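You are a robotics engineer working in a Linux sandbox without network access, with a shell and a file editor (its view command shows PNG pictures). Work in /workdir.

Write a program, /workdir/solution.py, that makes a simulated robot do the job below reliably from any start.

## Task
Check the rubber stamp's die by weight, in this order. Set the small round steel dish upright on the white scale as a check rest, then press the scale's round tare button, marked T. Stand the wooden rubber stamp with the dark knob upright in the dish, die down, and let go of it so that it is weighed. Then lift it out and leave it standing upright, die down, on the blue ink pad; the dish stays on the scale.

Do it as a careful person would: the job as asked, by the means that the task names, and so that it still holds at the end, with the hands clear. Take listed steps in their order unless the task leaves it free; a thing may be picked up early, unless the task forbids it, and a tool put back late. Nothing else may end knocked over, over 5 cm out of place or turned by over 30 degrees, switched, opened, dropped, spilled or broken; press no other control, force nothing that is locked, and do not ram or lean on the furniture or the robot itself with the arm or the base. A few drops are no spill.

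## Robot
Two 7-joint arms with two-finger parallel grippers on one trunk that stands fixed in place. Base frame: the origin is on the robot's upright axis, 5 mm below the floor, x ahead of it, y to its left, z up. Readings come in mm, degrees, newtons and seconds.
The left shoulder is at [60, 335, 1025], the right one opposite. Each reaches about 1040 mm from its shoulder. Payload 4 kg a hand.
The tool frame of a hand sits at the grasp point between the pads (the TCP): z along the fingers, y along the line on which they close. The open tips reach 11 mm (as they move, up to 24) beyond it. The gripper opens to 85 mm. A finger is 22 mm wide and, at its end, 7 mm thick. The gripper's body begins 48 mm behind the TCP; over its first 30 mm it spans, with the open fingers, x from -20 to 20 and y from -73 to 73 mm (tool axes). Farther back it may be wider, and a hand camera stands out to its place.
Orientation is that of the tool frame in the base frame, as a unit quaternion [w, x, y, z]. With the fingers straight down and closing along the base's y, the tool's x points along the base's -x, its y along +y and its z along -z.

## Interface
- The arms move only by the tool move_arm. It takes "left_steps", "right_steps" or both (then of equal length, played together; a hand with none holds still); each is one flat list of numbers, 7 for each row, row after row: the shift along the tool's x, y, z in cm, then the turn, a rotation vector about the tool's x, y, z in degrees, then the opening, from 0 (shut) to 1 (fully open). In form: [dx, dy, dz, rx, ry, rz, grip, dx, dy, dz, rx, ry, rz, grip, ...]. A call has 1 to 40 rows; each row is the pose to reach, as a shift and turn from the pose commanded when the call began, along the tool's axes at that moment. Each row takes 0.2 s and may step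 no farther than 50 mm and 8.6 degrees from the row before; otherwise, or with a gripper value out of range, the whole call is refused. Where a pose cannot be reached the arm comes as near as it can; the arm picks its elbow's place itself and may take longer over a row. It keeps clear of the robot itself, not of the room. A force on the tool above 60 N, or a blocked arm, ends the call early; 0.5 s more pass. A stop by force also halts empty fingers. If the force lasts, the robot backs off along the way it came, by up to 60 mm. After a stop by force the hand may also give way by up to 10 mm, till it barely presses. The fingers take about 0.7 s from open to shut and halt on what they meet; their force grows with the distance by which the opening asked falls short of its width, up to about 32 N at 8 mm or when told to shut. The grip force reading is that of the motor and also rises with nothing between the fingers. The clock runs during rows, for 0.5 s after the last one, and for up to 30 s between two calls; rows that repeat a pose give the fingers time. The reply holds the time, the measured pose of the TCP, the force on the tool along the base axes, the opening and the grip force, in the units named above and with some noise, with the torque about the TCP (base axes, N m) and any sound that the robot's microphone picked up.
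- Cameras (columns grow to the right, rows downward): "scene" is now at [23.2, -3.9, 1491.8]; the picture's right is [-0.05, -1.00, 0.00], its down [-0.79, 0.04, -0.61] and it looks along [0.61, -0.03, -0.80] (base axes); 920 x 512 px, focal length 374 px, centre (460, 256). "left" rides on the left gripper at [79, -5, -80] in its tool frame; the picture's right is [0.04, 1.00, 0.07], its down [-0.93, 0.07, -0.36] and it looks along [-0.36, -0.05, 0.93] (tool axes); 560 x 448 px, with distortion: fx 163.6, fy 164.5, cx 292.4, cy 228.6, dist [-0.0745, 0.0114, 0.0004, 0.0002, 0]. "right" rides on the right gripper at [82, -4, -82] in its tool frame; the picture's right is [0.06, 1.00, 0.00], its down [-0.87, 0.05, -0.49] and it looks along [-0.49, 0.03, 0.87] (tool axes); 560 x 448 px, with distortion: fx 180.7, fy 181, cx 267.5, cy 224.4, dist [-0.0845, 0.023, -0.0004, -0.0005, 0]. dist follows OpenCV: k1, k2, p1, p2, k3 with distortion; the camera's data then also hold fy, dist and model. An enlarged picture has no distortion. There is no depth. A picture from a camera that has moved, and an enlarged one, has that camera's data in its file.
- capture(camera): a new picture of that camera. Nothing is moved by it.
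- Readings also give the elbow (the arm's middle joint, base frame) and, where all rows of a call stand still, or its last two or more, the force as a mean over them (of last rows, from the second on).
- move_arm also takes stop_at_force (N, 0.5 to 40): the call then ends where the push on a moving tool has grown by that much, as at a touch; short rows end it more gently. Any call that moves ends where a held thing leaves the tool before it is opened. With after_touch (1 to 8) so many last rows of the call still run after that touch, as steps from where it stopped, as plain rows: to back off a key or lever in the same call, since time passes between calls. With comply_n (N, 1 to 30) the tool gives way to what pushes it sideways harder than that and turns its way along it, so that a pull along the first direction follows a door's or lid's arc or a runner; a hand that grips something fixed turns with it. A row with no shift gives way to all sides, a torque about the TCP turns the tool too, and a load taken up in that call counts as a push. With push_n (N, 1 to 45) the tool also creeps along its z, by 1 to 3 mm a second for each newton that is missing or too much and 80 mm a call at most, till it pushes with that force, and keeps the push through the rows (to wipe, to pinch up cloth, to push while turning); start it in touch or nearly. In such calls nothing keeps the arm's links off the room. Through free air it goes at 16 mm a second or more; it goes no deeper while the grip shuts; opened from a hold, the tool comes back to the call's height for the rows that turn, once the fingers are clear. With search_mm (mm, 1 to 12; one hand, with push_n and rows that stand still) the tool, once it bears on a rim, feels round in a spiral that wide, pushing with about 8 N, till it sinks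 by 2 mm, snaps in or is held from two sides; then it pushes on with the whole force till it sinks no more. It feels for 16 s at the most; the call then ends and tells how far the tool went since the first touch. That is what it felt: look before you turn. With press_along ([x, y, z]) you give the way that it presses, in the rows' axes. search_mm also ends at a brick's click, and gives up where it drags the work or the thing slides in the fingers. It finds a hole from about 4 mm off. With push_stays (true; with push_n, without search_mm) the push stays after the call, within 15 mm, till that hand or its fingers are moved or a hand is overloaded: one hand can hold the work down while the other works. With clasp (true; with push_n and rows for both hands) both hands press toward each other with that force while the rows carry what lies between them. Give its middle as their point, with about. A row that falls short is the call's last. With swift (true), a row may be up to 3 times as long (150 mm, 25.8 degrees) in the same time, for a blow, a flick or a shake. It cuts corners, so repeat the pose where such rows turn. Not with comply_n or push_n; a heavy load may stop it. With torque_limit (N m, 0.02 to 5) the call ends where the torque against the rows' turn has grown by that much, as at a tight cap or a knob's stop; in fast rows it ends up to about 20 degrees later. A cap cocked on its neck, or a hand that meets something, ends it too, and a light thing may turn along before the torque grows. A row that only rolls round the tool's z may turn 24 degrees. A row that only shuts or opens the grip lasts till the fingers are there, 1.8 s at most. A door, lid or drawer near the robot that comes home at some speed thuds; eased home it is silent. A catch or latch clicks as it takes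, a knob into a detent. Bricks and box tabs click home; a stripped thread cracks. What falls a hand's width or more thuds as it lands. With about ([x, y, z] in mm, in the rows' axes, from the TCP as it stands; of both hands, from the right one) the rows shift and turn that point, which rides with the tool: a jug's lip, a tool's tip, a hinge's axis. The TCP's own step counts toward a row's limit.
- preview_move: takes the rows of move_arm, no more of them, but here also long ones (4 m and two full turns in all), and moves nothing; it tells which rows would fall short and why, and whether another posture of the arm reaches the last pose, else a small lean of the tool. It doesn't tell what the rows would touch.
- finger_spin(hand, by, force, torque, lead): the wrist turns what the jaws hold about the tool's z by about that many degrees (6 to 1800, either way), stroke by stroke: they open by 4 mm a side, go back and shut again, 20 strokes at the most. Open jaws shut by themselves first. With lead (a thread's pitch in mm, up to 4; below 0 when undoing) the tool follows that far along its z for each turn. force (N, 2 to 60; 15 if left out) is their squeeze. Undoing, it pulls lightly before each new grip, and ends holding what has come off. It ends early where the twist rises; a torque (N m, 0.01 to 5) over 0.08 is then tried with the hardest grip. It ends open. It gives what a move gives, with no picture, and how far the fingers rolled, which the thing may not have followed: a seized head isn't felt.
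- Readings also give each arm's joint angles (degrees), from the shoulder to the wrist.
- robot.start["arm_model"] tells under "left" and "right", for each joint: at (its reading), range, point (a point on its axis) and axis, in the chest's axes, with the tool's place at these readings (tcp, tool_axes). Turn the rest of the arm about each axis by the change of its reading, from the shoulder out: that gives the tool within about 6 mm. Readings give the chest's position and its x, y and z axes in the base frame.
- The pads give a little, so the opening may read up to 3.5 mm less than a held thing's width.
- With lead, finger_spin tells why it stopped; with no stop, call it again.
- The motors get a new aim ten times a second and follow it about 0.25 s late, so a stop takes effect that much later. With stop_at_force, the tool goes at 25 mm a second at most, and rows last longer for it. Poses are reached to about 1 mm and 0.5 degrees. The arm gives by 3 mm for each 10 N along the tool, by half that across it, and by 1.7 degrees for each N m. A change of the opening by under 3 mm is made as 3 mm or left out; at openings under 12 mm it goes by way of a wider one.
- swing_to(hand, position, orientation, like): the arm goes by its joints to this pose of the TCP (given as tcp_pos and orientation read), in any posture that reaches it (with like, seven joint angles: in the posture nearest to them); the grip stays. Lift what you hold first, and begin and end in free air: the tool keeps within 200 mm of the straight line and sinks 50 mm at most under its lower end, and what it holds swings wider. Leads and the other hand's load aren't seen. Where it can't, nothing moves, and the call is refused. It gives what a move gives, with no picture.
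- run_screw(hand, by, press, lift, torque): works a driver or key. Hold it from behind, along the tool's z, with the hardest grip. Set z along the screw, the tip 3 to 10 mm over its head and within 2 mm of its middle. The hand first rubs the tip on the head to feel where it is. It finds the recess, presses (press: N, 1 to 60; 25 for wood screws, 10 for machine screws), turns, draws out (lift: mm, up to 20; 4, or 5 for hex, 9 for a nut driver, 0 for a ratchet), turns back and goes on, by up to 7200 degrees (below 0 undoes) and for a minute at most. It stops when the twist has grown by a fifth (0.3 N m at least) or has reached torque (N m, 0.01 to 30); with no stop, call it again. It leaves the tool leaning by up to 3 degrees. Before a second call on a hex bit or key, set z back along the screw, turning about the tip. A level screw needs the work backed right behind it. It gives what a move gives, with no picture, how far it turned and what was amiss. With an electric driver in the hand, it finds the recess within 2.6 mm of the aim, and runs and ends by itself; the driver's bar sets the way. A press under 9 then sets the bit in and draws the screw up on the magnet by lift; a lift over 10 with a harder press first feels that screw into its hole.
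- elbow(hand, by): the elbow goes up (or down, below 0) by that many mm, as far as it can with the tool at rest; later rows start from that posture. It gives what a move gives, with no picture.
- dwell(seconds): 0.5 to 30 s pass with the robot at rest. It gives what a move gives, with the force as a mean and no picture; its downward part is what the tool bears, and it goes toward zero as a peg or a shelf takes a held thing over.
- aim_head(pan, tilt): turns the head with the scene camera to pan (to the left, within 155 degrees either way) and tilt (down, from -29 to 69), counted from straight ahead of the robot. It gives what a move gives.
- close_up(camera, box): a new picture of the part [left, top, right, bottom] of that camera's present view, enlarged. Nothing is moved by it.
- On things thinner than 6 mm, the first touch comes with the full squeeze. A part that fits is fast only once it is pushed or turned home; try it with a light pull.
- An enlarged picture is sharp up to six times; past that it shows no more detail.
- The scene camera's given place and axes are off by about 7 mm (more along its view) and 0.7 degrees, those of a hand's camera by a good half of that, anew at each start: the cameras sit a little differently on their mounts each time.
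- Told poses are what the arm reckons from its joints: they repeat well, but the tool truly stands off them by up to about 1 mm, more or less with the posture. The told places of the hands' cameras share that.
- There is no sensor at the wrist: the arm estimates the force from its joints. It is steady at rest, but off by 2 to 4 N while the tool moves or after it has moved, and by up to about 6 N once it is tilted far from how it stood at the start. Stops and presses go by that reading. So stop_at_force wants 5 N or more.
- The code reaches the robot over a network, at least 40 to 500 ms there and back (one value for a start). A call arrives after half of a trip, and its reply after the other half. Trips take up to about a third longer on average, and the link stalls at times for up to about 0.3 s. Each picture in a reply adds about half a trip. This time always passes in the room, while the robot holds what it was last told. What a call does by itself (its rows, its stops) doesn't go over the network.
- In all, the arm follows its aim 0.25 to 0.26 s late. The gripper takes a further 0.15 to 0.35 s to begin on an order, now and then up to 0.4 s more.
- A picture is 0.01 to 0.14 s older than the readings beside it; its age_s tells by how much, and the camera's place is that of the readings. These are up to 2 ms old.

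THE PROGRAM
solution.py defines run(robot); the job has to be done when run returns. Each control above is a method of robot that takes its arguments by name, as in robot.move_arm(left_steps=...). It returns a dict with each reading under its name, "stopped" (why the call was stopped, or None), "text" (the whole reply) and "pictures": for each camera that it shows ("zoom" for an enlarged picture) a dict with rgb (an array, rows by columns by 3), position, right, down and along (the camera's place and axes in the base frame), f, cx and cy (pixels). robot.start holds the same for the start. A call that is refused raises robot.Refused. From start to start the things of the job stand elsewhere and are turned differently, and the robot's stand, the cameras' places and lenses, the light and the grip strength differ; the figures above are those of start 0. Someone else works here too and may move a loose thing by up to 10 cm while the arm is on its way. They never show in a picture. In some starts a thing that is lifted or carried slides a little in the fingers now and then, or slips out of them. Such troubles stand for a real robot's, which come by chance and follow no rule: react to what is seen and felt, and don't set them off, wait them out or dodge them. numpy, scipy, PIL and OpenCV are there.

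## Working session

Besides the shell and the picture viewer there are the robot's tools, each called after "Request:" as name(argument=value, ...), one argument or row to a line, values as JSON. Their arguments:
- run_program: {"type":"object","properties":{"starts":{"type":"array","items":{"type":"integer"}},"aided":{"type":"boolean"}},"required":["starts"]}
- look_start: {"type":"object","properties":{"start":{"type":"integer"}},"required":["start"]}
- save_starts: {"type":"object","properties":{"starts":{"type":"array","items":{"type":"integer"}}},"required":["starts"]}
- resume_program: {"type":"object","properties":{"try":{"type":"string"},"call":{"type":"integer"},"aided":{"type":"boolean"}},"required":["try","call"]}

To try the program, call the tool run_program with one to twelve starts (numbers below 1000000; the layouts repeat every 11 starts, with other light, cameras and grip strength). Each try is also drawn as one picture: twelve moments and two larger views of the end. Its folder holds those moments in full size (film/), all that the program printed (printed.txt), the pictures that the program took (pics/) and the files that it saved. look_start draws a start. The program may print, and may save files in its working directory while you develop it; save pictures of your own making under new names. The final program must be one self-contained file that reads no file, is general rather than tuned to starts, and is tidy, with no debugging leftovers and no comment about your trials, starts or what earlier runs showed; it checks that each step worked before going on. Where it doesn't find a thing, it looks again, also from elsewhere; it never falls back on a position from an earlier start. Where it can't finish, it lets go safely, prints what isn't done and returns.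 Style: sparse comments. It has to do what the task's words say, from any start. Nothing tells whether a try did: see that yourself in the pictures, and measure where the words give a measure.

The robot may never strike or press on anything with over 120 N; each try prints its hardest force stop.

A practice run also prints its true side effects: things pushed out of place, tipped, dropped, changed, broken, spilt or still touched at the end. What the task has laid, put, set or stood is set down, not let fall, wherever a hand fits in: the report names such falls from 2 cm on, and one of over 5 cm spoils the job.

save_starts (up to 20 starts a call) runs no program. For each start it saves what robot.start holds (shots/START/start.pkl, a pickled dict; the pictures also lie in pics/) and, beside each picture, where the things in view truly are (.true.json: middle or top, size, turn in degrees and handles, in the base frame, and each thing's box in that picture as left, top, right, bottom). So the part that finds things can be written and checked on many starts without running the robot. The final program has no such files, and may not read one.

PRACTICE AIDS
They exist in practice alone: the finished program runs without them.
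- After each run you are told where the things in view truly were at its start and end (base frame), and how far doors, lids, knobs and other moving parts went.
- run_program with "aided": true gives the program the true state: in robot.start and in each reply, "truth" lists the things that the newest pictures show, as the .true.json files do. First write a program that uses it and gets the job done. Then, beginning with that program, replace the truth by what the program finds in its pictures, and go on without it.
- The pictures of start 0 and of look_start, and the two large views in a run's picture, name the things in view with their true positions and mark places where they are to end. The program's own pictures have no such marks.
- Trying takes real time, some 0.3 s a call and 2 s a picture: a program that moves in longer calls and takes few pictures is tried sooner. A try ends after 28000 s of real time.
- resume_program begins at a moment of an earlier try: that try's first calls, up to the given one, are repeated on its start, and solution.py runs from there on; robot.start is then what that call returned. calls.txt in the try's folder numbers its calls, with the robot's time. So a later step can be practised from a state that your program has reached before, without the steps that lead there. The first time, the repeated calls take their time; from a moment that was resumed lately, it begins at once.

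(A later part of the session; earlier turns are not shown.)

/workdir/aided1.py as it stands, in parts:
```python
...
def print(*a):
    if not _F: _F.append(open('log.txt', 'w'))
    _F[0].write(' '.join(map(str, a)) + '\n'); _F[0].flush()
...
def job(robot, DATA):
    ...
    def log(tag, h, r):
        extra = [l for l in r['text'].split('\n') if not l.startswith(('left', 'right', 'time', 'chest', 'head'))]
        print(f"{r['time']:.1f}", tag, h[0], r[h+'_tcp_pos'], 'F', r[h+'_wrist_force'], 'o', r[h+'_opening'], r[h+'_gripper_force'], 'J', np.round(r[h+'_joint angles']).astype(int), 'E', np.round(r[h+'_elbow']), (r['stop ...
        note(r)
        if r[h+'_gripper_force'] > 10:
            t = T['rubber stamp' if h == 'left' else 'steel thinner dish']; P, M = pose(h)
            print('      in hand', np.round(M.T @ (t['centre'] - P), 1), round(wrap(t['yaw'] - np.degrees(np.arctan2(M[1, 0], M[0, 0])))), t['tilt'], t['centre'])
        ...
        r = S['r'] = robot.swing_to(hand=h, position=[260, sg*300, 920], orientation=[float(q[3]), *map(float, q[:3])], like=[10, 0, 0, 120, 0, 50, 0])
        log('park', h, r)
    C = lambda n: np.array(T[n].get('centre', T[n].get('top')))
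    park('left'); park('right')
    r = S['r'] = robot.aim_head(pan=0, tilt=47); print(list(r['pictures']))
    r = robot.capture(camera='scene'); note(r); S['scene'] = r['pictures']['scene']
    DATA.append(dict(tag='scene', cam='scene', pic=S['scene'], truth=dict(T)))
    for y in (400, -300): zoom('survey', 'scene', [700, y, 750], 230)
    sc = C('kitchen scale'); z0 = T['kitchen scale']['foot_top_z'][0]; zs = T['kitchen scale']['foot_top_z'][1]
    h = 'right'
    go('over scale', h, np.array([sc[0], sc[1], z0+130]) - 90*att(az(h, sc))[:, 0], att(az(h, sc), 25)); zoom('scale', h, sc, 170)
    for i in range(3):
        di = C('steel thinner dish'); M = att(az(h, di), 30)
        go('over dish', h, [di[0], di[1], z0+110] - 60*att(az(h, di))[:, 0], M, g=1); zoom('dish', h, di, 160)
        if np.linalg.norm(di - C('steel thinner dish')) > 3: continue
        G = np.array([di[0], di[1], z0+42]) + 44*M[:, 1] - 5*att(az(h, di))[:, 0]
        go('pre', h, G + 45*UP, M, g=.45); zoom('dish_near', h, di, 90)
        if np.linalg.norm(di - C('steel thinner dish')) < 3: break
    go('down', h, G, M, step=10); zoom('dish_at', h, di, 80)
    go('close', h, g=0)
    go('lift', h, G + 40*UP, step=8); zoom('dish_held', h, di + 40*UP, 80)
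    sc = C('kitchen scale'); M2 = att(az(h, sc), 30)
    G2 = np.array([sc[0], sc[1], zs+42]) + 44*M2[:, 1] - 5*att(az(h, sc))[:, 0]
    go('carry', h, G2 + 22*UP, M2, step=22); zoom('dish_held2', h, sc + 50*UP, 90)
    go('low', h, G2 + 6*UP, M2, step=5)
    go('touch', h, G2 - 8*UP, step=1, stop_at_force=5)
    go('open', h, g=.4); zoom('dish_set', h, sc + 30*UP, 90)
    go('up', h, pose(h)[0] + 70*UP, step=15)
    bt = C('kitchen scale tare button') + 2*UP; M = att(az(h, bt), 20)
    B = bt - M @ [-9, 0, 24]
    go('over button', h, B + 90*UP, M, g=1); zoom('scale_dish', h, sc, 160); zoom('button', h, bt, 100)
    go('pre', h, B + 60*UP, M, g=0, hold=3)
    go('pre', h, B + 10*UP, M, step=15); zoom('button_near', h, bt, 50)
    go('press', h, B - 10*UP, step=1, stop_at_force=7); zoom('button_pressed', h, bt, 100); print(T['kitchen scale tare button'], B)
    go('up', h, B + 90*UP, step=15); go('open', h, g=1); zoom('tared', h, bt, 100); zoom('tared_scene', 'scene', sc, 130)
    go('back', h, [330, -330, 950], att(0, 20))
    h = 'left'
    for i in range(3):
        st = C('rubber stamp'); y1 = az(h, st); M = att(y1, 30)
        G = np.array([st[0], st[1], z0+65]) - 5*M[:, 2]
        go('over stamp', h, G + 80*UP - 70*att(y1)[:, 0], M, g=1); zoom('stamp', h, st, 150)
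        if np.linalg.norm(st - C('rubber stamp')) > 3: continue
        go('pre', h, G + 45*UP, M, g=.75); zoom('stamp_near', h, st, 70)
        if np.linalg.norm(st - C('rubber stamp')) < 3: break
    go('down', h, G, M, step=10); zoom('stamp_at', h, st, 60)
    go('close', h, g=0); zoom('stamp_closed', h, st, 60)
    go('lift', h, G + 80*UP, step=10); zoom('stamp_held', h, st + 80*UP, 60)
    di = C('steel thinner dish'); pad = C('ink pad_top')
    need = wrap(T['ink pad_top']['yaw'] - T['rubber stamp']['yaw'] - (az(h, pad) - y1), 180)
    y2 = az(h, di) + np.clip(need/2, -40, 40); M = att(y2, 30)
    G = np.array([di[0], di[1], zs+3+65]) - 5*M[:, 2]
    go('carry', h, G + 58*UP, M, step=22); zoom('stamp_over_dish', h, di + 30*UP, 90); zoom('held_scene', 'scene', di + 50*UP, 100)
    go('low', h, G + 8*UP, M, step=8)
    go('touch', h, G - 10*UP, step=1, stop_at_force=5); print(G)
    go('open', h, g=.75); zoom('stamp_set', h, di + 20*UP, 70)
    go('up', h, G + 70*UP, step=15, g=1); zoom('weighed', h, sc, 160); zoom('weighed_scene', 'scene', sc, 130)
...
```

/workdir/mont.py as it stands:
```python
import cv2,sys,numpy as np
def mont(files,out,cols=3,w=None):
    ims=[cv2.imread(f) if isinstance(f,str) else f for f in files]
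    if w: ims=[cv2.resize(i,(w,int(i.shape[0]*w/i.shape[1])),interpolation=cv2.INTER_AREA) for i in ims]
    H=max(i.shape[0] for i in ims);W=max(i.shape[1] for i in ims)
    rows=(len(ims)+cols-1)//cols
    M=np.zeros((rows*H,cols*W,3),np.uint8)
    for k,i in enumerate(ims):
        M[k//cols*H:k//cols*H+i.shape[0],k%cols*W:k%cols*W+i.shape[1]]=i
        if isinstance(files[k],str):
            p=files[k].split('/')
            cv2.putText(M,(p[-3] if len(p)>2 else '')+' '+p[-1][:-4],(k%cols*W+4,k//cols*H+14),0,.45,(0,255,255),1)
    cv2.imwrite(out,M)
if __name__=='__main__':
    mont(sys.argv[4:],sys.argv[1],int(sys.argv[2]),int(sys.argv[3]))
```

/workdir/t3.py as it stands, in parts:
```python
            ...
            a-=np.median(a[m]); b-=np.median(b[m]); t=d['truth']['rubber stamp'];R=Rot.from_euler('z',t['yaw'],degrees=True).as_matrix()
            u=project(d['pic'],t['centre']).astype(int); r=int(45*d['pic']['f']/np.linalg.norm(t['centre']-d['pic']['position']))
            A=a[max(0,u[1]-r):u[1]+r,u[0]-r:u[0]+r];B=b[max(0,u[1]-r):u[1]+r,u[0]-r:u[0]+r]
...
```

View /workdir/v/a.png

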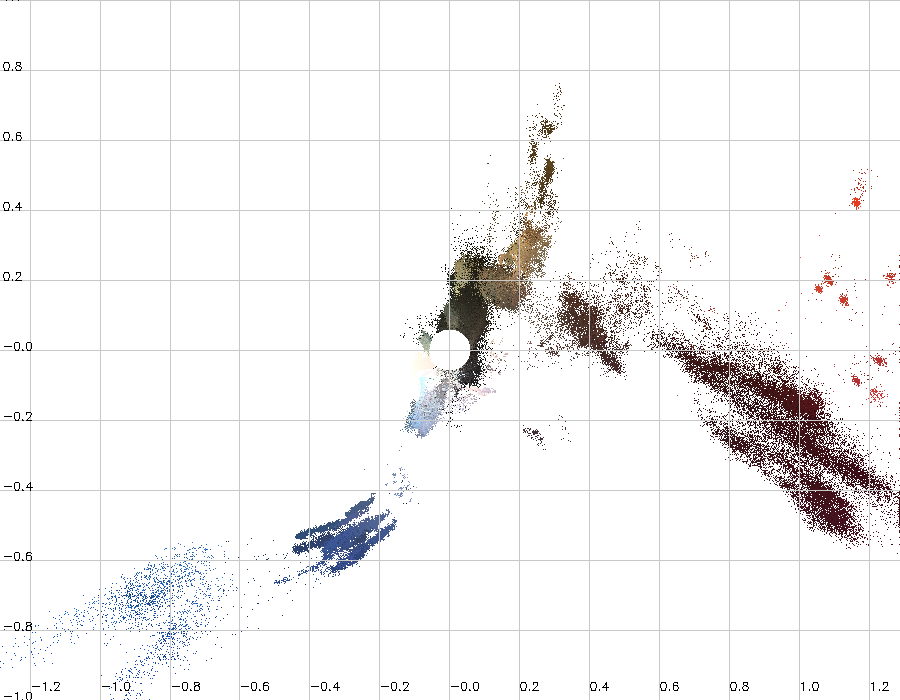

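```bash
cd /workdir; mkdir -p src; cat > src/a_vision.py <<'E'
"""Tare a steel dish on the scale, weigh the rubber stamp in it, and stand the stamp on the ink pad.

Lengths are in mm and angles in degrees, in the base frame unless said otherwise.
"""
from dataclasses import dataclass, field, replace
from functools import cached_property
from itertools import product

import cv2
import numpy as np
from scipy import ndimage
from scipy.spatial.transform import Rotation

UP = np.array([0.0, 0.0, 1.0])
WORK_AREA = np.array([[380.0, -850.0], [1050.0, 850.0]])
FULL_OPENING = 85.0


class Setback(Exception):
    """A step went wrong in a way that another attempt may mend."""


# Geometry

def wrap(angle, period=360):
    return (angle + period / 2) % period - period / 2


def ramp(value, low, high):
    return np.clip((value - low) / (high - low), 0, 1)


def unit(vector):
    return vector / np.linalg.norm(vector, axis=-1, keepdims=True)


def apart(a, b):
    return np.hypot(*(a - b)[:2])


def bearing(vector):
    return np.degrees(np.arctan2(vector[1], vector[0]))


def rotation(vector):
    return cv2.Rodrigues(np.radians(vector, dtype=float))[0]


def heading(yaw):
    return rotation(yaw * UP)[:, 0]


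def circle(radius, z=0.0, count=24):
    angles = np.linspace(0, 2 * np.pi, count, endpoint=False)
    return np.c_[radius * np.cos(angles), radius * np.sin(angles), np.full(count, z)]


def box(xs, ys, zs):
    return np.array(list(product(xs, ys, zs)), float)


def rectangle(half_x, half_y, corner):
    """Points along the straight sides of a rounded rectangle, and their outward normals."""
    along = np.linspace(-1, 1, 20)
    ends = box((-half_x, half_x), along * (half_y - corner), [0])
    sides = box(along * (half_x - corner), (-half_y, half_y), [0])
    return np.r_[ends, sides], unit(np.r_[ends * [1, 0, 0], sides * [0, 1, 0]])


@dataclass(frozen=True, eq=False)
class Pose:
    at: np.ndarray
    turn: np.ndarray = field(default_factory=lambda: np.eye(3))
    size: float = 1.0
    score: float = 0.0

    @property
    def yaw(self):
        return bearing(self.turn[:, 0])

    @property
    def tilt(self):
        return np.degrees(np.arccos(np.clip(self.turn[2, 2], -1, 1)))

    def world(self, points):
        return self.at + self.size * np.asarray(points) @ self.turn.T

    def local(self, points):
        return (points - self.at) @ self.turn / self.size

    def shifted(self, by):
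        return replace(self, at=self.at + by)

    def pinned(self, local_point, to):
        return self.shifted(to - self.world(local_point))

    def carried(self, old, new):
        """This pose after riding along with a frame that went from old to new."""
        return replace(self, at=new.world(old.local(self.at)), turn=new.turn @ old.turn.T @ self.turn)


def finger_reach(opening):
    return 24 - 13 * (max(opening - 10, 0) / 75) ** 2


def finger_hulls(opening):
    """Convex parts of both fingers, in the tool frame."""
    y, z = opening / 2, finger_reach(opening)
    finger = [box((-11, 11), (y, y + 7), (z - 38, z)),
              box((-12, 12), (y + 2, y + 12), (z - 45, z - 8)),
              np.r_[box((-19, 19), (y, y + 28), [z - 38]), box((-20, 20), (0, 62 + y / 4), [-62])]]
    return finger + [part * [1, -1, 1] for part in finger]


# Seeing

class View:
    """An undistorted picture with its camera; the given convex hulls hide parts of it."""

    def __init__(self, picture, shift=0.0, hulls=()):
        self.rgb = picture["rgb"]
        self.eye = np.array(picture["position"]) + shift
        self.axes = np.array([picture[key] for key in ("right", "down", "along")])
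        self.focal = picture["f"]
        self.centre = np.array([picture["cx"], picture["cy"]]) - 0.5
        hidden = np.zeros(self.rgb.shape[:2], np.uint8)
        for hull in hulls:
            fill_hull(hidden, self.project(hull), 1)
        self.clear = 1 - cv2.dilate(hidden, np.ones((9, 9))).astype(np.float32)

    def project(self, points):
        seen = (points - self.eye) @ self.axes.T
        return self.centre + self.focal * seen[..., :2] / np.maximum(seen[..., 2:], 5)

    def hit(self, pixel, z):
        ray = np.append((np.asarray(pixel) - self.centre) / self.focal, 1) @ self.axes
        return self.eye + ray * (z - self.eye[2]) / min(ray[2], -0.05)

    def pixels_per_mm(self, point):
        return self.focal / max((point - self.eye) @ self.axes[2], 30)

    def sample(self, image, points):
        pixels = self.project(points).astype(np.float32).reshape(-1, points.shape[-2], 2)
        return cv2.remap(image, pixels, None, cv2.INTER_LINEAR).reshape(points.shape[:-1] + image.shape[2:])

    def plane(self, z):
        """A millimetre grid over the work area in view, at height z."""
        rows, columns = self.clear.shape
        corners = np.array([self.hit(pixel, z)[:2] for pixel in product((0, columns), (0, rows))])
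        low, high = np.clip([corners.min(0), corners.max(0)], *WORK_AREA)
        x, y = np.meshgrid(np.arange(low[0], high[0] + 2), np.arange(low[1], high[1] + 2))
        return np.dstack([x, y, np.full_like(x, z)])

    @cached_property
    def logs(self):
        return np.log(cv2.GaussianBlur(self.rgb.astype(np.float32), (0, 0), 0.9) + 6)

    @cached_property
    def light(self):
        return self.logs.mean(2)

    @cached_property
    def tint(self):
        """Red over green and green over blue, with the greys in view as white balance."""
        tint = -np.diff(self.logs)
        grey = (self.light >= np.percentile(self.light, 40)) & (np.linalg.norm(tint, axis=2) < 0.35)
        return cv2.split(tint - np.median(tint[grey], 0) if grey.any() else tint)

    @cached_property
    def blue(self):
        red, yellow = self.tint
        return ramp(-yellow, 0.05, 0.45) * ramp(red, -0.8, -0.6)

    @cached_property
    def woods(self):
        """How far each pixel looks like pale wood, and how far like dark red wood."""
        red, yellow = self.tint
        paler = ramp(yellow - 0.62 * red, -0.03, 0.03)
        return (paler * ramp(red, 0.07, 0.14) * ramp(yellow, 0.1, 0.18) * self.clear,
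                (1 - paler) * ramp(red, 0.12, 0.26) * ramp(yellow, -0.18, -0.08) * self.clear)

    @cached_property
    def grain(self):
        """Direction of the edges as a doubled angle, with a length of up to 1 for a clear edge."""
        dy, dx = np.gradient(self.light)
        tensor = cv2.GaussianBlur(np.dstack([dx * dx - dy * dy, 2 * dx * dy, dx * dx + dy * dy]), (0, 0), 1.0)
        return np.ascontiguousarray(tensor[..., :2] / (tensor[..., 2:] + 0.025 ** 2))

    def mean_in_sight(self, values, points):
        weights = self.sample(self.clear, points)
        return float(values @ weights / max(weights.sum(), 0.3 * len(weights)))

    def contrast(self, image, points, normals, widths):
        """How well the image steps down across an outline, from -1 to 1."""
        steps = np.reshape(widths, (-1, 1, 1)) * normals
        inner, outer = self.sample(image, np.array([points - steps, points + steps]))
        return self.mean_in_sight(np.tanh((inner - outer) / 0.5).mean(0), points)


def fill_hull(image, pixels, value):
    cv2.fillConvexPoly(image, cv2.convexHull(np.round(pixels * 16).astype(np.int32)), value, shift=4)


def climb(score, spread, rounds=30, crowd=24):
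    """Maximise score from zero on by an evolution strategy with the given first step sizes."""
    random = np.random.default_rng(0)
    mean, shape = np.zeros(len(spread)), np.eye(len(spread))
    best = score(mean), mean
    for _ in range(rounds):
        steps = random.standard_normal((crowd, len(spread))) @ np.linalg.cholesky(shape).T
        scores = np.array([score((mean + step) * spread) for step in steps])
        elite = steps[np.argsort(-scores)[:crowd // 4]]
        if scores.max() > best[0]:
            best = scores.max(), (mean + elite[0]) * spread
        shape = 0.6 * shape + 0.35 * elite.T @ elite / len(elite)
        mean = mean + elite.mean(0)
    return best


def best_of(poses, count=1):
    return sorted(poses, key=lambda pose: -pose.score)[:count]


def peaks(image, floor, window, count):
    rows, columns = np.nonzero((image > floor) & (image == ndimage.maximum_filter(image, window)))
    kept = []
    for i in np.argsort(-image[rows, columns]):
        if all(np.hypot(rows[i] - row, columns[i] - column) > window / 2 for row, column in kept):
            kept.append((rows[i], columns[i]))
    return kept[:count]


def oblongs(mask, grid, half):
    """Poses of the blobs in a top view that are about as large and square as the given oblong."""
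    mask = cv2.morphologyEx(mask.astype(np.uint8), cv2.MORPH_OPEN, np.ones((3, 3)))
    for contour in cv2.findContours(mask, cv2.RETR_EXTERNAL, cv2.CHAIN_APPROX_SIMPLE)[0]:
        middle, sides, yaw = cv2.minAreaRect(contour)
        if (sides[0] > sides[1]) != (half[0] > half[1]):
            sides, yaw = sides[::-1], yaw + 90
        sizes = np.array(sides) / 2 / half
        if np.all(abs(sizes - 1) < 0.3) and np.ptp(sizes) < 0.2 and cv2.contourArea(contour) > 0.4 * np.prod(sides):
            yield Pose(grid[0, 0] + [*middle, 0], rotation(yaw * UP), sizes.mean())


class Thing:
    """A model that is fitted to views. Subclasses give guesses(view, z) and match(view, pose)."""
    mark = np.zeros(3)
    swivel = (0, 0, 1)
    good = 0.5

    def rated(self, views, pose):
        return replace(pose, score=np.mean([self.match(view, pose) for view in views]))

    def fit(self, views, pose, shift, swivel=(0, 0, 0), growth=0.0, rounds=30):
        def varied(change):
            turned = Pose(pose.at, rotation(change[3:6]) @ pose.turn, pose.size * np.exp(change[6]))
            return turned.pinned(self.mark, pose.world(self.mark) + change[:3])

        score, change = climb(lambda change: self.rated(views, varied(change)).score,
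                              np.array([*shift, *swivel, growth]), rounds)
        return replace(varied(change), score=score)

    def find(self, view, z):
        """The best pose in one view, taking the thing's mark to be at height z."""
        guesses = best_of((self.rated([view], pose) for pose in self.guesses(view, z)), 4)
        fits = [self.fit([view], pose, (2, 2, 0), self.swivel, 0.02, rounds=20) for pose in guesses]
        fits = [pose for pose in fits if pose.score > self.good and abs(pose.size - 1) < 0.3]
        return next(iter(best_of(fits)), None)

    def triangulate(self, views, poses):
        """Join the poses found in two views, unless they disagree."""
        eyes = np.array([view.eye for view in views])
        rays = np.array([pose.world(self.mark) for pose in poses]) - eyes
        lengths = np.linalg.lstsq(rays.T * [1, -1], eyes[1] - eyes[0], rcond=None)[0]
        ends = eyes + rays * lengths[:, None]
        if np.linalg.norm(ends[0] - ends[1]) > 5 or np.any(abs(lengths - 1) > 0.4):
            return None
        guesses = [replace(pose, size=pose.size * length).pinned(self.mark, ends.mean(0))
                   for pose, length in zip(poses, lengths)]
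        pose, = best_of(self.fit(views, guess, (1, 1, 2), self.swivel, 0.01, rounds=40) for guess in guesses)
        return pose if pose.score > self.good and abs(pose.size - 1) < 0.12 else None


class Button(Thing):
    """Origin: the middle of its face."""
    name = "tare button"
    outline = circle(9, -1)

    def match(self, view, pose):
        return -view.contrast(view.light, pose.world(self.outline), circle(1) @ pose.turn.T, (0.7, 2))


class Scale(Thing):
    """Origin: the middle of its top; the display reads along x."""
    name = "scale"
    height = 18
    half = np.array([85, 110])
    button = np.array([55, -86.5, 3])
    display = np.array([0, -86.5, 0])
    outline, normals = rectangle(*half, corner=20)

    def guesses(self, view, z):
        grid = view.plane(z)
        light = view.sample(view.light, grid)
        for drop in (0.25, 0.4, 0.55, 0.7):
            for pose in oblongs(light > np.percentile(light, 99) - drop, grid, self.half):
                turns = (pose.turn, rotation(180 * UP) @ pose.turn)
                yield min((replace(pose, turn=turn) for turn in turns), key=lambda turned:
                          view.sample(view.light, turned.world(self.button + circle(6))).mean()
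                          + 9 * (1 - view.sample(view.clear, turned.world(self.button + circle(6))).mean()))

    def match(self, view, pose):
        edges = view.contrast(view.light, pose.world(self.outline), self.normals @ pose.turn.T, (1, 2, 5))
        return 0.8 * edges + 0.2 * BUTTON.match(view, replace(pose, at=pose.world(self.button)))

    def shows_zero(self, view, pose):
        """Whether the display reads "0 g"; None where glare or something in the way hides it."""
        step = 0.25
        x, y = np.meshgrid(np.arange(-30, 30, step), np.arange(11, -11, -step))
        window = pose.world(self.display + np.dstack([x, y, 0 * x]))
        if view.sample(view.clear, window).min() < 0.5:
            return None
        light = view.sample(view.light, window)
        ink = cv2.morphologyEx(light, cv2.MORPH_BLACKHAT, np.ones((25, 25)))
        if ink.max() < 0.35:
            return None
        labels, _ = ndimage.label(ink > 0.35 * ink.max())
        glyphs = sorted((part[1].start, part[1].stop, labels[part] == i)
                        for i, part in enumerate(ndimage.find_objects(labels), 1)
                        if (labels[part] == i).sum() * step ** 2 > 8)
        if len(glyphs) < 2 or abs(x[0, glyphs[0][0]] + x[0, glyphs[-1][1] - 1]) > 6:
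            return None
        digit = glyphs[0][2]
        holes, count = ndimage.label(ndimage.binary_fill_holes(digit) & ~digit)
        return bool(len(glyphs) == 2 and count == 1 and holes.any(1).mean() > 0.5)


class Pad(Thing):
    """Origin: the middle of the blue felt, which is longest along x."""
    name = "ink pad"
    height = 14
    half = np.array([48, 29])
    outline, normals = rectangle(*half, corner=4)
    good = 0.6

    def guesses(self, view, z):
        grid = view.plane(z)
        return oblongs(view.sample(view.blue, grid) > 0.5, grid, self.half)

    def match(self, view, pose):
        return view.contrast(view.blue, pose.world(self.outline), self.normals @ pose.turn.T, (0.7, 1.5, 4))


class Dish(Thing):
    """Origin: the middle of its foot. It is known by the circle of its rim."""
    name = "dish"
    height = 40
    radius = 44
    floor = 3.5
    mark = height * UP
    rim = circle(radius, height, 90)
    swivel = (0, 0, 0)

    def guesses(self, view, z):
        grid = view.plane(z)
        dy, dx = np.gradient(view.sample(view.light, grid))
        weight = view.sample(view.clear, grid) / (dx * dx + dy * dy + 0.025 ** 2)
        y, x = np.mgrid[-55:56, -55:56]
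        angle = 2 * np.arctan2(y, x)
        sizes = np.arange(0.88, 1.13, 0.03)
        votes = []
        for size in sizes:
            ring = np.exp(-((np.hypot(x, y) - size * self.radius) / 1.5) ** 2)
            votes.append(cv2.filter2D((dx * dx - dy * dy) * weight, -1, np.cos(angle) * ring / ring.sum())
                         + cv2.filter2D(2 * dx * dy * weight, -1, np.sin(angle) * ring / ring.sum()))
        votes = np.dstack(votes)
        return [Pose(grid[cell], size=sizes[votes[cell].argmax()]).pinned(self.mark, grid[cell])
                for cell in peaks(votes.max(2), 0.15, 9, 6)]

    def match(self, view, pose):
        rim = pose.world(self.rim)
        pixels = view.project(rim)
        dx, dy = unit(np.roll(pixels, 1, 0) - np.roll(pixels, -1, 0)).T
        band = rim + np.reshape((-1, 0, 1), (-1, 1, 1)) * unit(rim - rim.mean(0))
        grain = view.sample(view.grain, band).mean(0)
        return view.mean_in_sight(grain[:, 0] * (dy * dy - dx * dx) - grain[:, 1] * 2 * dx * dy, rim)


class Stamp(Thing):
    """Origin: the middle of its die, which is longest along x."""
    name = "stamp"
    height = 64
    mark = height * UP
    knob_radius = 14
    block = box((-31, 31), (-15, 15), (3.5, 18))
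    die = box((-30, 30), (-14, 14), (0, 3.5))
    rings = [circle(radius, z, 16) for radius, z in ((8.5, 18), (6, 30), (6, 46), (13, 58), (14, 69), (7, 78))]
    handle = [np.vstack(rings[:2]), np.vstack(rings[1:3]), np.vstack(rings[2:])]
    swivel = (5, 5, 5)
    good = 0.68

    def guesses(self, view, z):
        pale, dark = view.woods
        depth = ndimage.distance_transform_edt(ndimage.binary_fill_holes(dark > 0.5))
        rests = [rotation(tip) for tip in ((0, 0, 0), (90, 0, 0), (0, 104, 0), (45, 0, 0), (0, 50, 0))]
        for row, column in peaks(depth, 3, 15, 40):
            knob = view.hit((column, row), z)
            zoom = view.pixels_per_mm(knob)
            reach = int(80 * zoom)
            around = pale[max(row - reach, 0):row + reach, max(column - reach, 0):column + reach]
            size = depth[row, column] / zoom / self.knob_radius
            inside = np.all((WORK_AREA[0] < knob[:2]) & (knob[:2] < WORK_AREA[1]))
            if inside and 0.65 < size < 1.4 and around.sum() > 200 * zoom ** 2:
                for rest in rests:
                    poses = (Pose(knob, rotation(yaw * UP) @ rest, size) for yaw in range(0, 360, 15))
                    yield from best_of(self.rated([view], pose.pinned(self.mark, knob)) for pose in poses)

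    def match(self, view, pose):
        """Overlap between the model, drawn in its two colours, and those colours in the view."""
        parts = [(self.die, 1), (self.block, 2)] + [(part, 1) for part in self.handle]
        if pose.local(view.eye)[2] < 10:
            parts.reverse()
        outlines = [view.project(pose.world(part)) for part, _ in parts]
        band = int(5 * view.pixels_per_mm(pose.at)) + 1
        pixels = np.vstack(outlines)
        low, high = np.clip([pixels.min(0) - band, pixels.max(0) + band], 0, view.clear.shape[::-1]).astype(int)
        if np.any(high - low < 4 * band):
            return 0.0
        crop = np.s_[low[1]:high[1], low[0]:high[0]]
        drawn = np.zeros(view.clear[crop].shape, np.uint8)
        for outline, (_, colour) in zip(outlines, parts):
            fill_hull(drawn, outline - low, colour)
        pale, dark = (wood[crop] for wood in view.woods)
        fringe = (cv2.dilate(drawn, np.ones((2 * band + 1,) * 2, np.uint8)) > 0) & (drawn == 0)
        shares = [wood[mask].sum() / (view.clear[crop][mask].sum() + wood[fringe].sum() + 1)
                  for wood, mask in ((dark, drawn == 1), (pale, drawn == 2))]
        return float(np.mean(shares))


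BUTTON, SCALE, PAD, DISH, STAMP = Button(), Scale(), Pad(), Dish(), Stamp()


def camera_error(view, tool, opening):
    """How far a hand camera sits off its told place, in the tool frame, judged by the fingertips."""
    # Edges on a finger's side, (outward of the pad, beyond the tip), each with its darker side.
    edges = [((1.8, -24), (1.8, -2), (-1, 0)), ((7, -24), (7, -10), (1, 0)), ((11.2, -24), (11.2, -15), (-1, 0)),
             ((7.6, -8), (9.4, -8), (0, -1)), ((0.3, 0), (1.4, 0), (0, -1))]
    points = np.vstack([np.linspace((11, *a), (11, *b), 8) for a, b, _ in edges])
    points += [0, opening / 2, finger_reach(opening) - 2.5]
    normals = np.repeat([(0, *darker) for _, _, darker in edges], 8, 0)
    points = tool.world(np.r_[points, points * [1, -1, 1]])
    normals = np.r_[normals, normals * [1, -1, 1]] @ tool.turn.T

    def score(shift):
        return view.contrast(view.light, points - shift @ view.axes, normals, (0.4, 0.9, 1.8))

    rough = max(box(range(-8, 9, 2), range(-8, 9, 2), range(-12, 13, 3)), key=score)
    quality, fine = climb(lambda change: score(rough + change), np.array([1, 1, 2]))
    return quality, (rough + fine) @ view.axes @ tool.turn
E
cat > t4.py <<'E'
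import sys,pickle,time; sys.path.insert(0,'src')
from a_vision import *
np.set_printoptions(precision=1,suppress=True,linewidth=200)
def tool(d):
    h=d['cam'];st=d['state'];q=st[h+'_orientation']
    return Pose(np.array(st[h+'_tcp_pos']),Rotation.from_quat([*q[1:],q[0]]).as_matrix()),st[h+'_opening']
if __name__=='__main__':
  A=[]
  for s in range(1,11):
    D=pickle.load(open(f'runs/005_start{s}/data.pkl','rb'));o=[]
    for d in D:
        if d['tag'] in ('dish','button','stamp_near','weighed'):
            T,w=tool(d); q,e=camera_error(View(d['pic']),T,w); o.append(f"{d['tag'][:6]} {q:.2f} {e}"); A.append(e)
    print(s,' | '.join(o))
  print(np.mean(A,0),np.std(A,0))
E
time python3 t4.py
```

```text
1 dish 0.85 [-3.7  4.3  1.5] | button 0.88 [-3.9  4.1  2. ] | stamp_ 0.69 [-5.6 -1.9  7.5] | weighe 0.79 [-6.2 -2.4  8.3]
2 dish 0.85 [ 5.7 -4.3  0. ] | button 0.68 [ 5.4 -3.8  1.1] | stamp_ 0.88 [-2.   0.3  5.1] | weighe 0.82 [-2.3 -0.5  5.4]
3 dish 0.87 [ 2.8  2.5 -4. ] | button 0.88 [ 1.5  2.7 -2.8] | stamp_ 0.92 [  8.5  -0.7 -10.5] | weighe 0.90 [  8.4  -0.8 -10.3]
4 dish 0.80 [-2.4 -1.3  0.1] | button 0.84 [-2.9 -0.4  1.5] | stamp_ 0.85 [ 1.5 -0.9  4.1] | weighe 0.91 [ 1.6 -1.   4.8]
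5 dish 0.87 [ 2.4  2.5 -1.6] | button 0.88 [ 2.1  2.9 -1.4] | stamp_ 0.90 [ 6.2 -0.6 -4.5] | weighe 0.87 [ 6.1 -0.4 -4. ]
6 dish 0.83 [ 4.9  3.6 -1.6] | button 0.94 [ 4.4  3.6 -1.3] | stamp_ 0.84 [-0.4  1.2  6.6] | weighe 0.87 [-0.5  0.2  7.3]
7 dish 0.86 [5.6 4.6 2. ] | button 0.87 [5.4 4.8 1.9] | stamp_ 0.92 [ 1.4  6.4 -1.9] | weighe 0.90 [ 1.1  6.6 -1.3]
8 dish 0.82 [-1.5  1.5 -8.4] | dish 0.84 [-0.8  2.4 -8.2] | button 0.79 [-1.3  1.7 -9.4] | stamp_ 0.88 [ 0.6  4.7 -2.8] | weighe 0.83 [ 0.1  4.8 -2.2]
9 dish 0.84 [-1.2 -5.1  3.1] | button 0.66 [-1.6 -4.7  3.2] | stamp_ 0.87 [ 3.6 -2.1  3.1] | weighe 0.87 [ 3.9 -2.5  2.9]
10 dish 0.78 [4.7 0.2 2.8] | dish 0.80 [4.9 1.3 2.8] | dish 0.76 [4.8 0.5 3.2] | button 0.83 [4.9 1.5 3.3] | stamp_ 0.92 [-4.2  6.6  6.3] | weighe 0.87 [-4.7  5.9  6.5]
[1.3 1.1 0.5] [3.8 3.1 4.8]
real	0m3.901s
user	0m3.920s
sys	0m0.154s
```

```bash
cd /workdir; cat > t5.py <<'E'
from t4 import *
def tru(kind,T):
    if kind is SCALE: t=T['kitchen scale']; return np.array(t['centre'])+9*UP,t['yaw'],360
    if kind is PAD: t=T['ink pad_top']; return np.array(t['top']),t['yaw'],180
    if kind is DISH: t=T['steel thinner dish']; return np.array(t['centre'])+20*UP,0,1e-9
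    if kind is STAMP: t=T['rubber stamp']; return np.array(t['centre'])+25*UP,t['yaw'],180
def rep(kind,p,T,M=np.eye(3)):
    if p is None: return f'{kind.name} NONE'
    x,yaw,per=tru(kind,T); return f'{kind.name} {(p.world(kind.mark)-x)@M} y{wrap(p.yaw-yaw,per):.0f} t{p.tilt:.0f} s{p.size:.3f} q{p.score:.2f}'
if __name__=='__main__':
  for s in range(1,11):
    D=pickle.load(open(f'runs/005_start{s}/data.pkl','rb'));o=[]
    L={d['tag']:d for d in D}
    err={h:camera_error(View(L[t]['pic']),*tool(L[t]))[1] for h,t in (('right','dish'),('left','weighed'))}
    def V(tag):
        d=L[tag];T,w=tool(d); return View(d['pic'],T.turn@err[d['cam']],[T.world(h) for h in finger_hulls(w)])
    t0=time.time()
    for kind,a,b in ((SCALE,'scale','scale_dish'),(DISH,'dish','dish_near'),(STAMP,'stamp','stamp_near')):
        vs=[V(a),V(b)]; z=tru(kind,L[a]['truth'])[0][2]+6
        ps=[kind.find(v,z) for v in vs]
        if None in ps: o.append('|'.join(rep(kind,p,L[a]['truth']) for p in ps)); continue
        o.append(rep(kind,kind.triangulate(vs,ps),L[a]['truth']))
    print(s,' ; '.join(o),round(time.time()-t0,1))
E
time python3 t5.py
cat > t6.py <<'E'
from t5 import *
for s in range(1,11):
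    D=pickle.load(open(f'runs/005_start{s}/data.pkl','rb'));o=[]
    S=[d for d in D if d['tag']=='survey']; vs=[View(d['pic']) for d in S];t0=time.time()
    for kind in (SCALE,DISH,STAMP,PAD):
        g=kind.good; kind.good=0.2
        for v in vs:
            p=kind.find(v,tru(kind,S[0]['truth'])[0][2]+6)
            if p: o.append(f'{kind.name} {apart(p.world(kind.mark),tru(kind,S[0]["truth"])[0]):.0f} t{p.tilt:.0f} s{p.size:.2f} q{p.score:.2f}')
        kind.good=g
    print(s,' ; '.join(o),round(time.time()-t0,1))
E
python3 t6.py
```

```text
1 scale [ 0.9 -0.3 -0.8] y-0 t0 s0.999 q0.87 ; dish [ 0.1 -0.1  1.9] y0 t0 s0.997 q0.79 ; stamp [ 0.9 -0.4 -0.5] y-0 t1 s0.997 q0.95 4.7
2 scale [-0.1 -0.4  3.2] y-1 t0 s0.984 q0.89 ; dish [0.1 0.3 0. ] y0 t0 s1.005 q0.76 ; stamp [2.1 1.  4.5] y1 t0 s0.974 q0.94 4.6
3 scale [-0.7  1.9  0.2] y-0 t0 s1.000 q0.88 ; dish [-0.1  2.   1.8] y0 t0 s1.008 q0.81 ; stamp [-0.1  0.4 -0.2] y0 t0 s0.995 q0.94 4.3
4 scale [0.1 1.5 0. ] y-0 t0 s0.999 q0.91 ; dish [0.9 1.4 1. ] y0 t0 s1.009 q0.78 ; stamp [ 0.7 -0.4  2. ] y1 t1 s0.975 q0.93 4.4
5 scale [ 0.9  2.3 -3.5] y-0 t0 s1.011 q0.91 ; dish [0.4 0.1 1.4] y0 t0 s0.994 q0.78 ; stamp [0.7 0.  4.4] y0 t1 s0.973 q0.93 4.4
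6 scale [ 1.9 -1.5 -0.6] y-1 t0 s1.002 q0.90 ; dish [ 1.  -0.3  1.2] y0 t0 s1.001 q0.77 ; stamp [-0.   0.6  0.2] y0 t0 s0.984 q0.91 4.4
7 scale [-1.  -0.1 -0.2] y-0 t0 s0.997 q0.88 ; dish [-0.5  0.7 -0.4] y0 t0 s1.007 q0.78 ; stamp [ 0.1 -0.4  1.5] y0 t0 s0.977 q0.95 4.1
8 scale [ 1.7  0.5 -0.1] y0 t0 s0.994 q0.86 ; dish [ 0.5 -0.7  0.6] y0 t0 s1.000 q0.79 ; stamp [ 0.2 -0.8  0.5] y-1 t0 s0.985 q0.92 4.4
9 scale [ 0.5 -0.9  4.4] y-0 t0 s0.976 q0.89 ; dish [0.8 0.1 2.4] y0 t0 s0.996 q0.78 ; stamp [0.4 0.5 1.2] y1 t0 s0.996 q0.94 4.4
10 scale [ 0.7  0.7 -1.5] y-0 t0 s1.000 q0.90 ; dish [0.6 1.1 0.5] y0 t0 s1.002 q0.79 ; stamp [0.8 1.1 1.7] y-0 t0 s0.983 q0.93 4.3
1 scale 7 t0 s0.99 q0.84 ; dish 731 t0 s1.22 q0.46 ; dish 14 t0 s0.98 q0.91 ; stamp 13 t3 s0.78 q0.70 ; ink pad 7 t0 s1.06 q0.79 2.6
2 scale 12 t0 s1.00 q0.83 ; dish 839 t0 s0.88 q0.53 ; dish 18 t0 s0.99 q0.92 ; stamp 15 t2 s0.97 q0.88 ; stamp 461 t42 s1.05 q0.72 ; ink pad 20 t0 s1.08 q0.77 3.1
3 scale 50 t0 s0.76 q0.70 ; scale 13 t0 s0.98 q0.86 ; dish 892 t0 s0.79 q0.46 ; dish 24 t0 s0.97 q0.91 ; stamp 10 t1 s0.96 q0.87 ; stamp 610 t41 s1.01 q0.70 ; ink pad 14 t0 s1.05 q0.80 3.2
4 scale 42 t0 s0.76 q0.71 ; scale 16 t0 s0.97 q0.87 ; dish 657 t0 s1.06 q0.42 ; dish 24 t0 s0.97 q0.91 ; stamp 15 t2 s0.94 q0.77 ; stamp 425 t40 s1.03 q0.71 ; ink pad 13 t0 s1.03 q0.82 3.0
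5 scale 16 t0 s0.98 q0.84 ; dish 928 t0 s0.85 q0.51 ; dish 18 t0 s0.98 q0.93 ; stamp 14 t1 s0.96 q0.73 ; stamp 435 t41 s1.01 q0.68 ; ink pad 16 t0 s1.05 q0.79 3.1
6 scale 23 t0 s1.00 q0.87 ; scale 25 t0 s0.98 q0.78 ; dish 700 t0 s0.76 q0.46 ; dish 33 t0 s0.98 q0.92 ; stamp 23 t0 s0.97 q0.74 ; stamp 461 t41 s1.06 q0.72 ; ink pad 23 t0 s1.07 q0.80 3.1
7 scale 3 t0 s0.97 q0.83 ; dish 662 t0 s0.96 q0.50 ; dish 9 t0 s0.97 q0.89 ; stamp 261 t31 s0.92 q0.69 ; stamp 384 t42 s1.01 q0.68 ; ink pad 14 t0 s1.04 q0.79 2.8
8 scale 11 t0 s0.99 q0.83 ; dish 782 t0 s0.88 q0.43 ; dish 17 t0 s0.99 q0.92 ; stamp 9 t2 s0.95 q0.84 ; stamp 523 t41 s1.05 q0.75 ; ink pad 8 t0 s1.07 q0.81 2.8
9 scale 20 t0 s0.97 q0.84 ; dish 721 t0 s1.18 q0.42 ; dish 29 t0 s0.97 q0.93 ; stamp 327 t40 s1.04 q0.71 ; ink pad 17 t0 s1.05 q0.83 2.5
10 scale 37 t0 s0.76 q0.71 ; scale 21 t0 s0.97 q0.88 ; dish 662 t0 s0.82 q0.45 ; dish 26 t0 s0.97 q0.87 ; stamp 22 t2 s0.94 q0.79 ; stamp 386 t40 s1.05 q0.70 ; ink pad 20 t0 s1.05 q0.82 3.1
real	0m45.953s
user	0m45.989s
sys	0m0.191s
```

```bash
cd /workdir; cat > t7.py <<'E'
from t5 import *
from mont import mont
ims=[]
for s in range(1,11):
    D=pickle.load(open(f'runs/005_start{s}/data.pkl','rb'));o=[]
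    S=[d for d in D if d['tag']=='survey']; v=View(S[1 if s==1 else 0]['pic'])
    u=v.project(tru(STAMP,S[0]['truth'])[0]-25*UP).astype(int)
    def crop(v,u):
        pale,dark=v.woods; M=(np.dstack([pale*0,pale,dark])*255).astype(np.uint8)
        c=lambda im: cv2.resize(cv2.getRectSubPix(im,(110,110),tuple(map(float,u))),None,fx=2,fy=2)
        return np.hstack([c(v.rgb[:,:,::-1].copy()),c(M)])
    ims.append(crop(v,u))
    if s in (2,8):
        v=View(S[1]['pic']); ims.append(crop(v,v.project(np.array(S[1]['truth']['checked cloth']['centre']))))
mont(ims,'v/a.png',4)
E
python3 t7.py
```

```text
Traceback (most recent call last):
  File "/workdir/t7.py", line 14, in <module>
    v=View(S[1]['pic']); ims.append(crop(v,v.project(np.array(S[1]['truth']['checked cloth']['centre']))))
                                                              ~~~~~~~~~~~~~^^^^^^^^^^^^^^^^^
KeyError: 'checked cloth'
```

View /workdir/v/a.png

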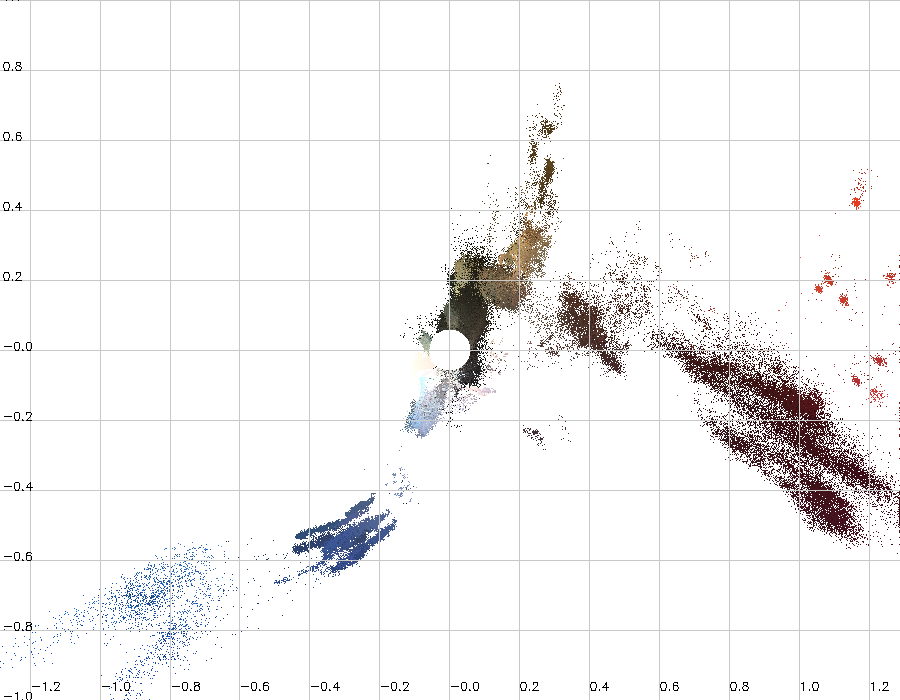

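```bash
cd /workdir; sed -i "s/v.project(np.array(S\[1\]\['truth'\]\['checked cloth'\]\['centre'\]))/(200,105) if s==2 else (300,125)/" t7.py; python3 t7.py
```

```text
(no output)
```

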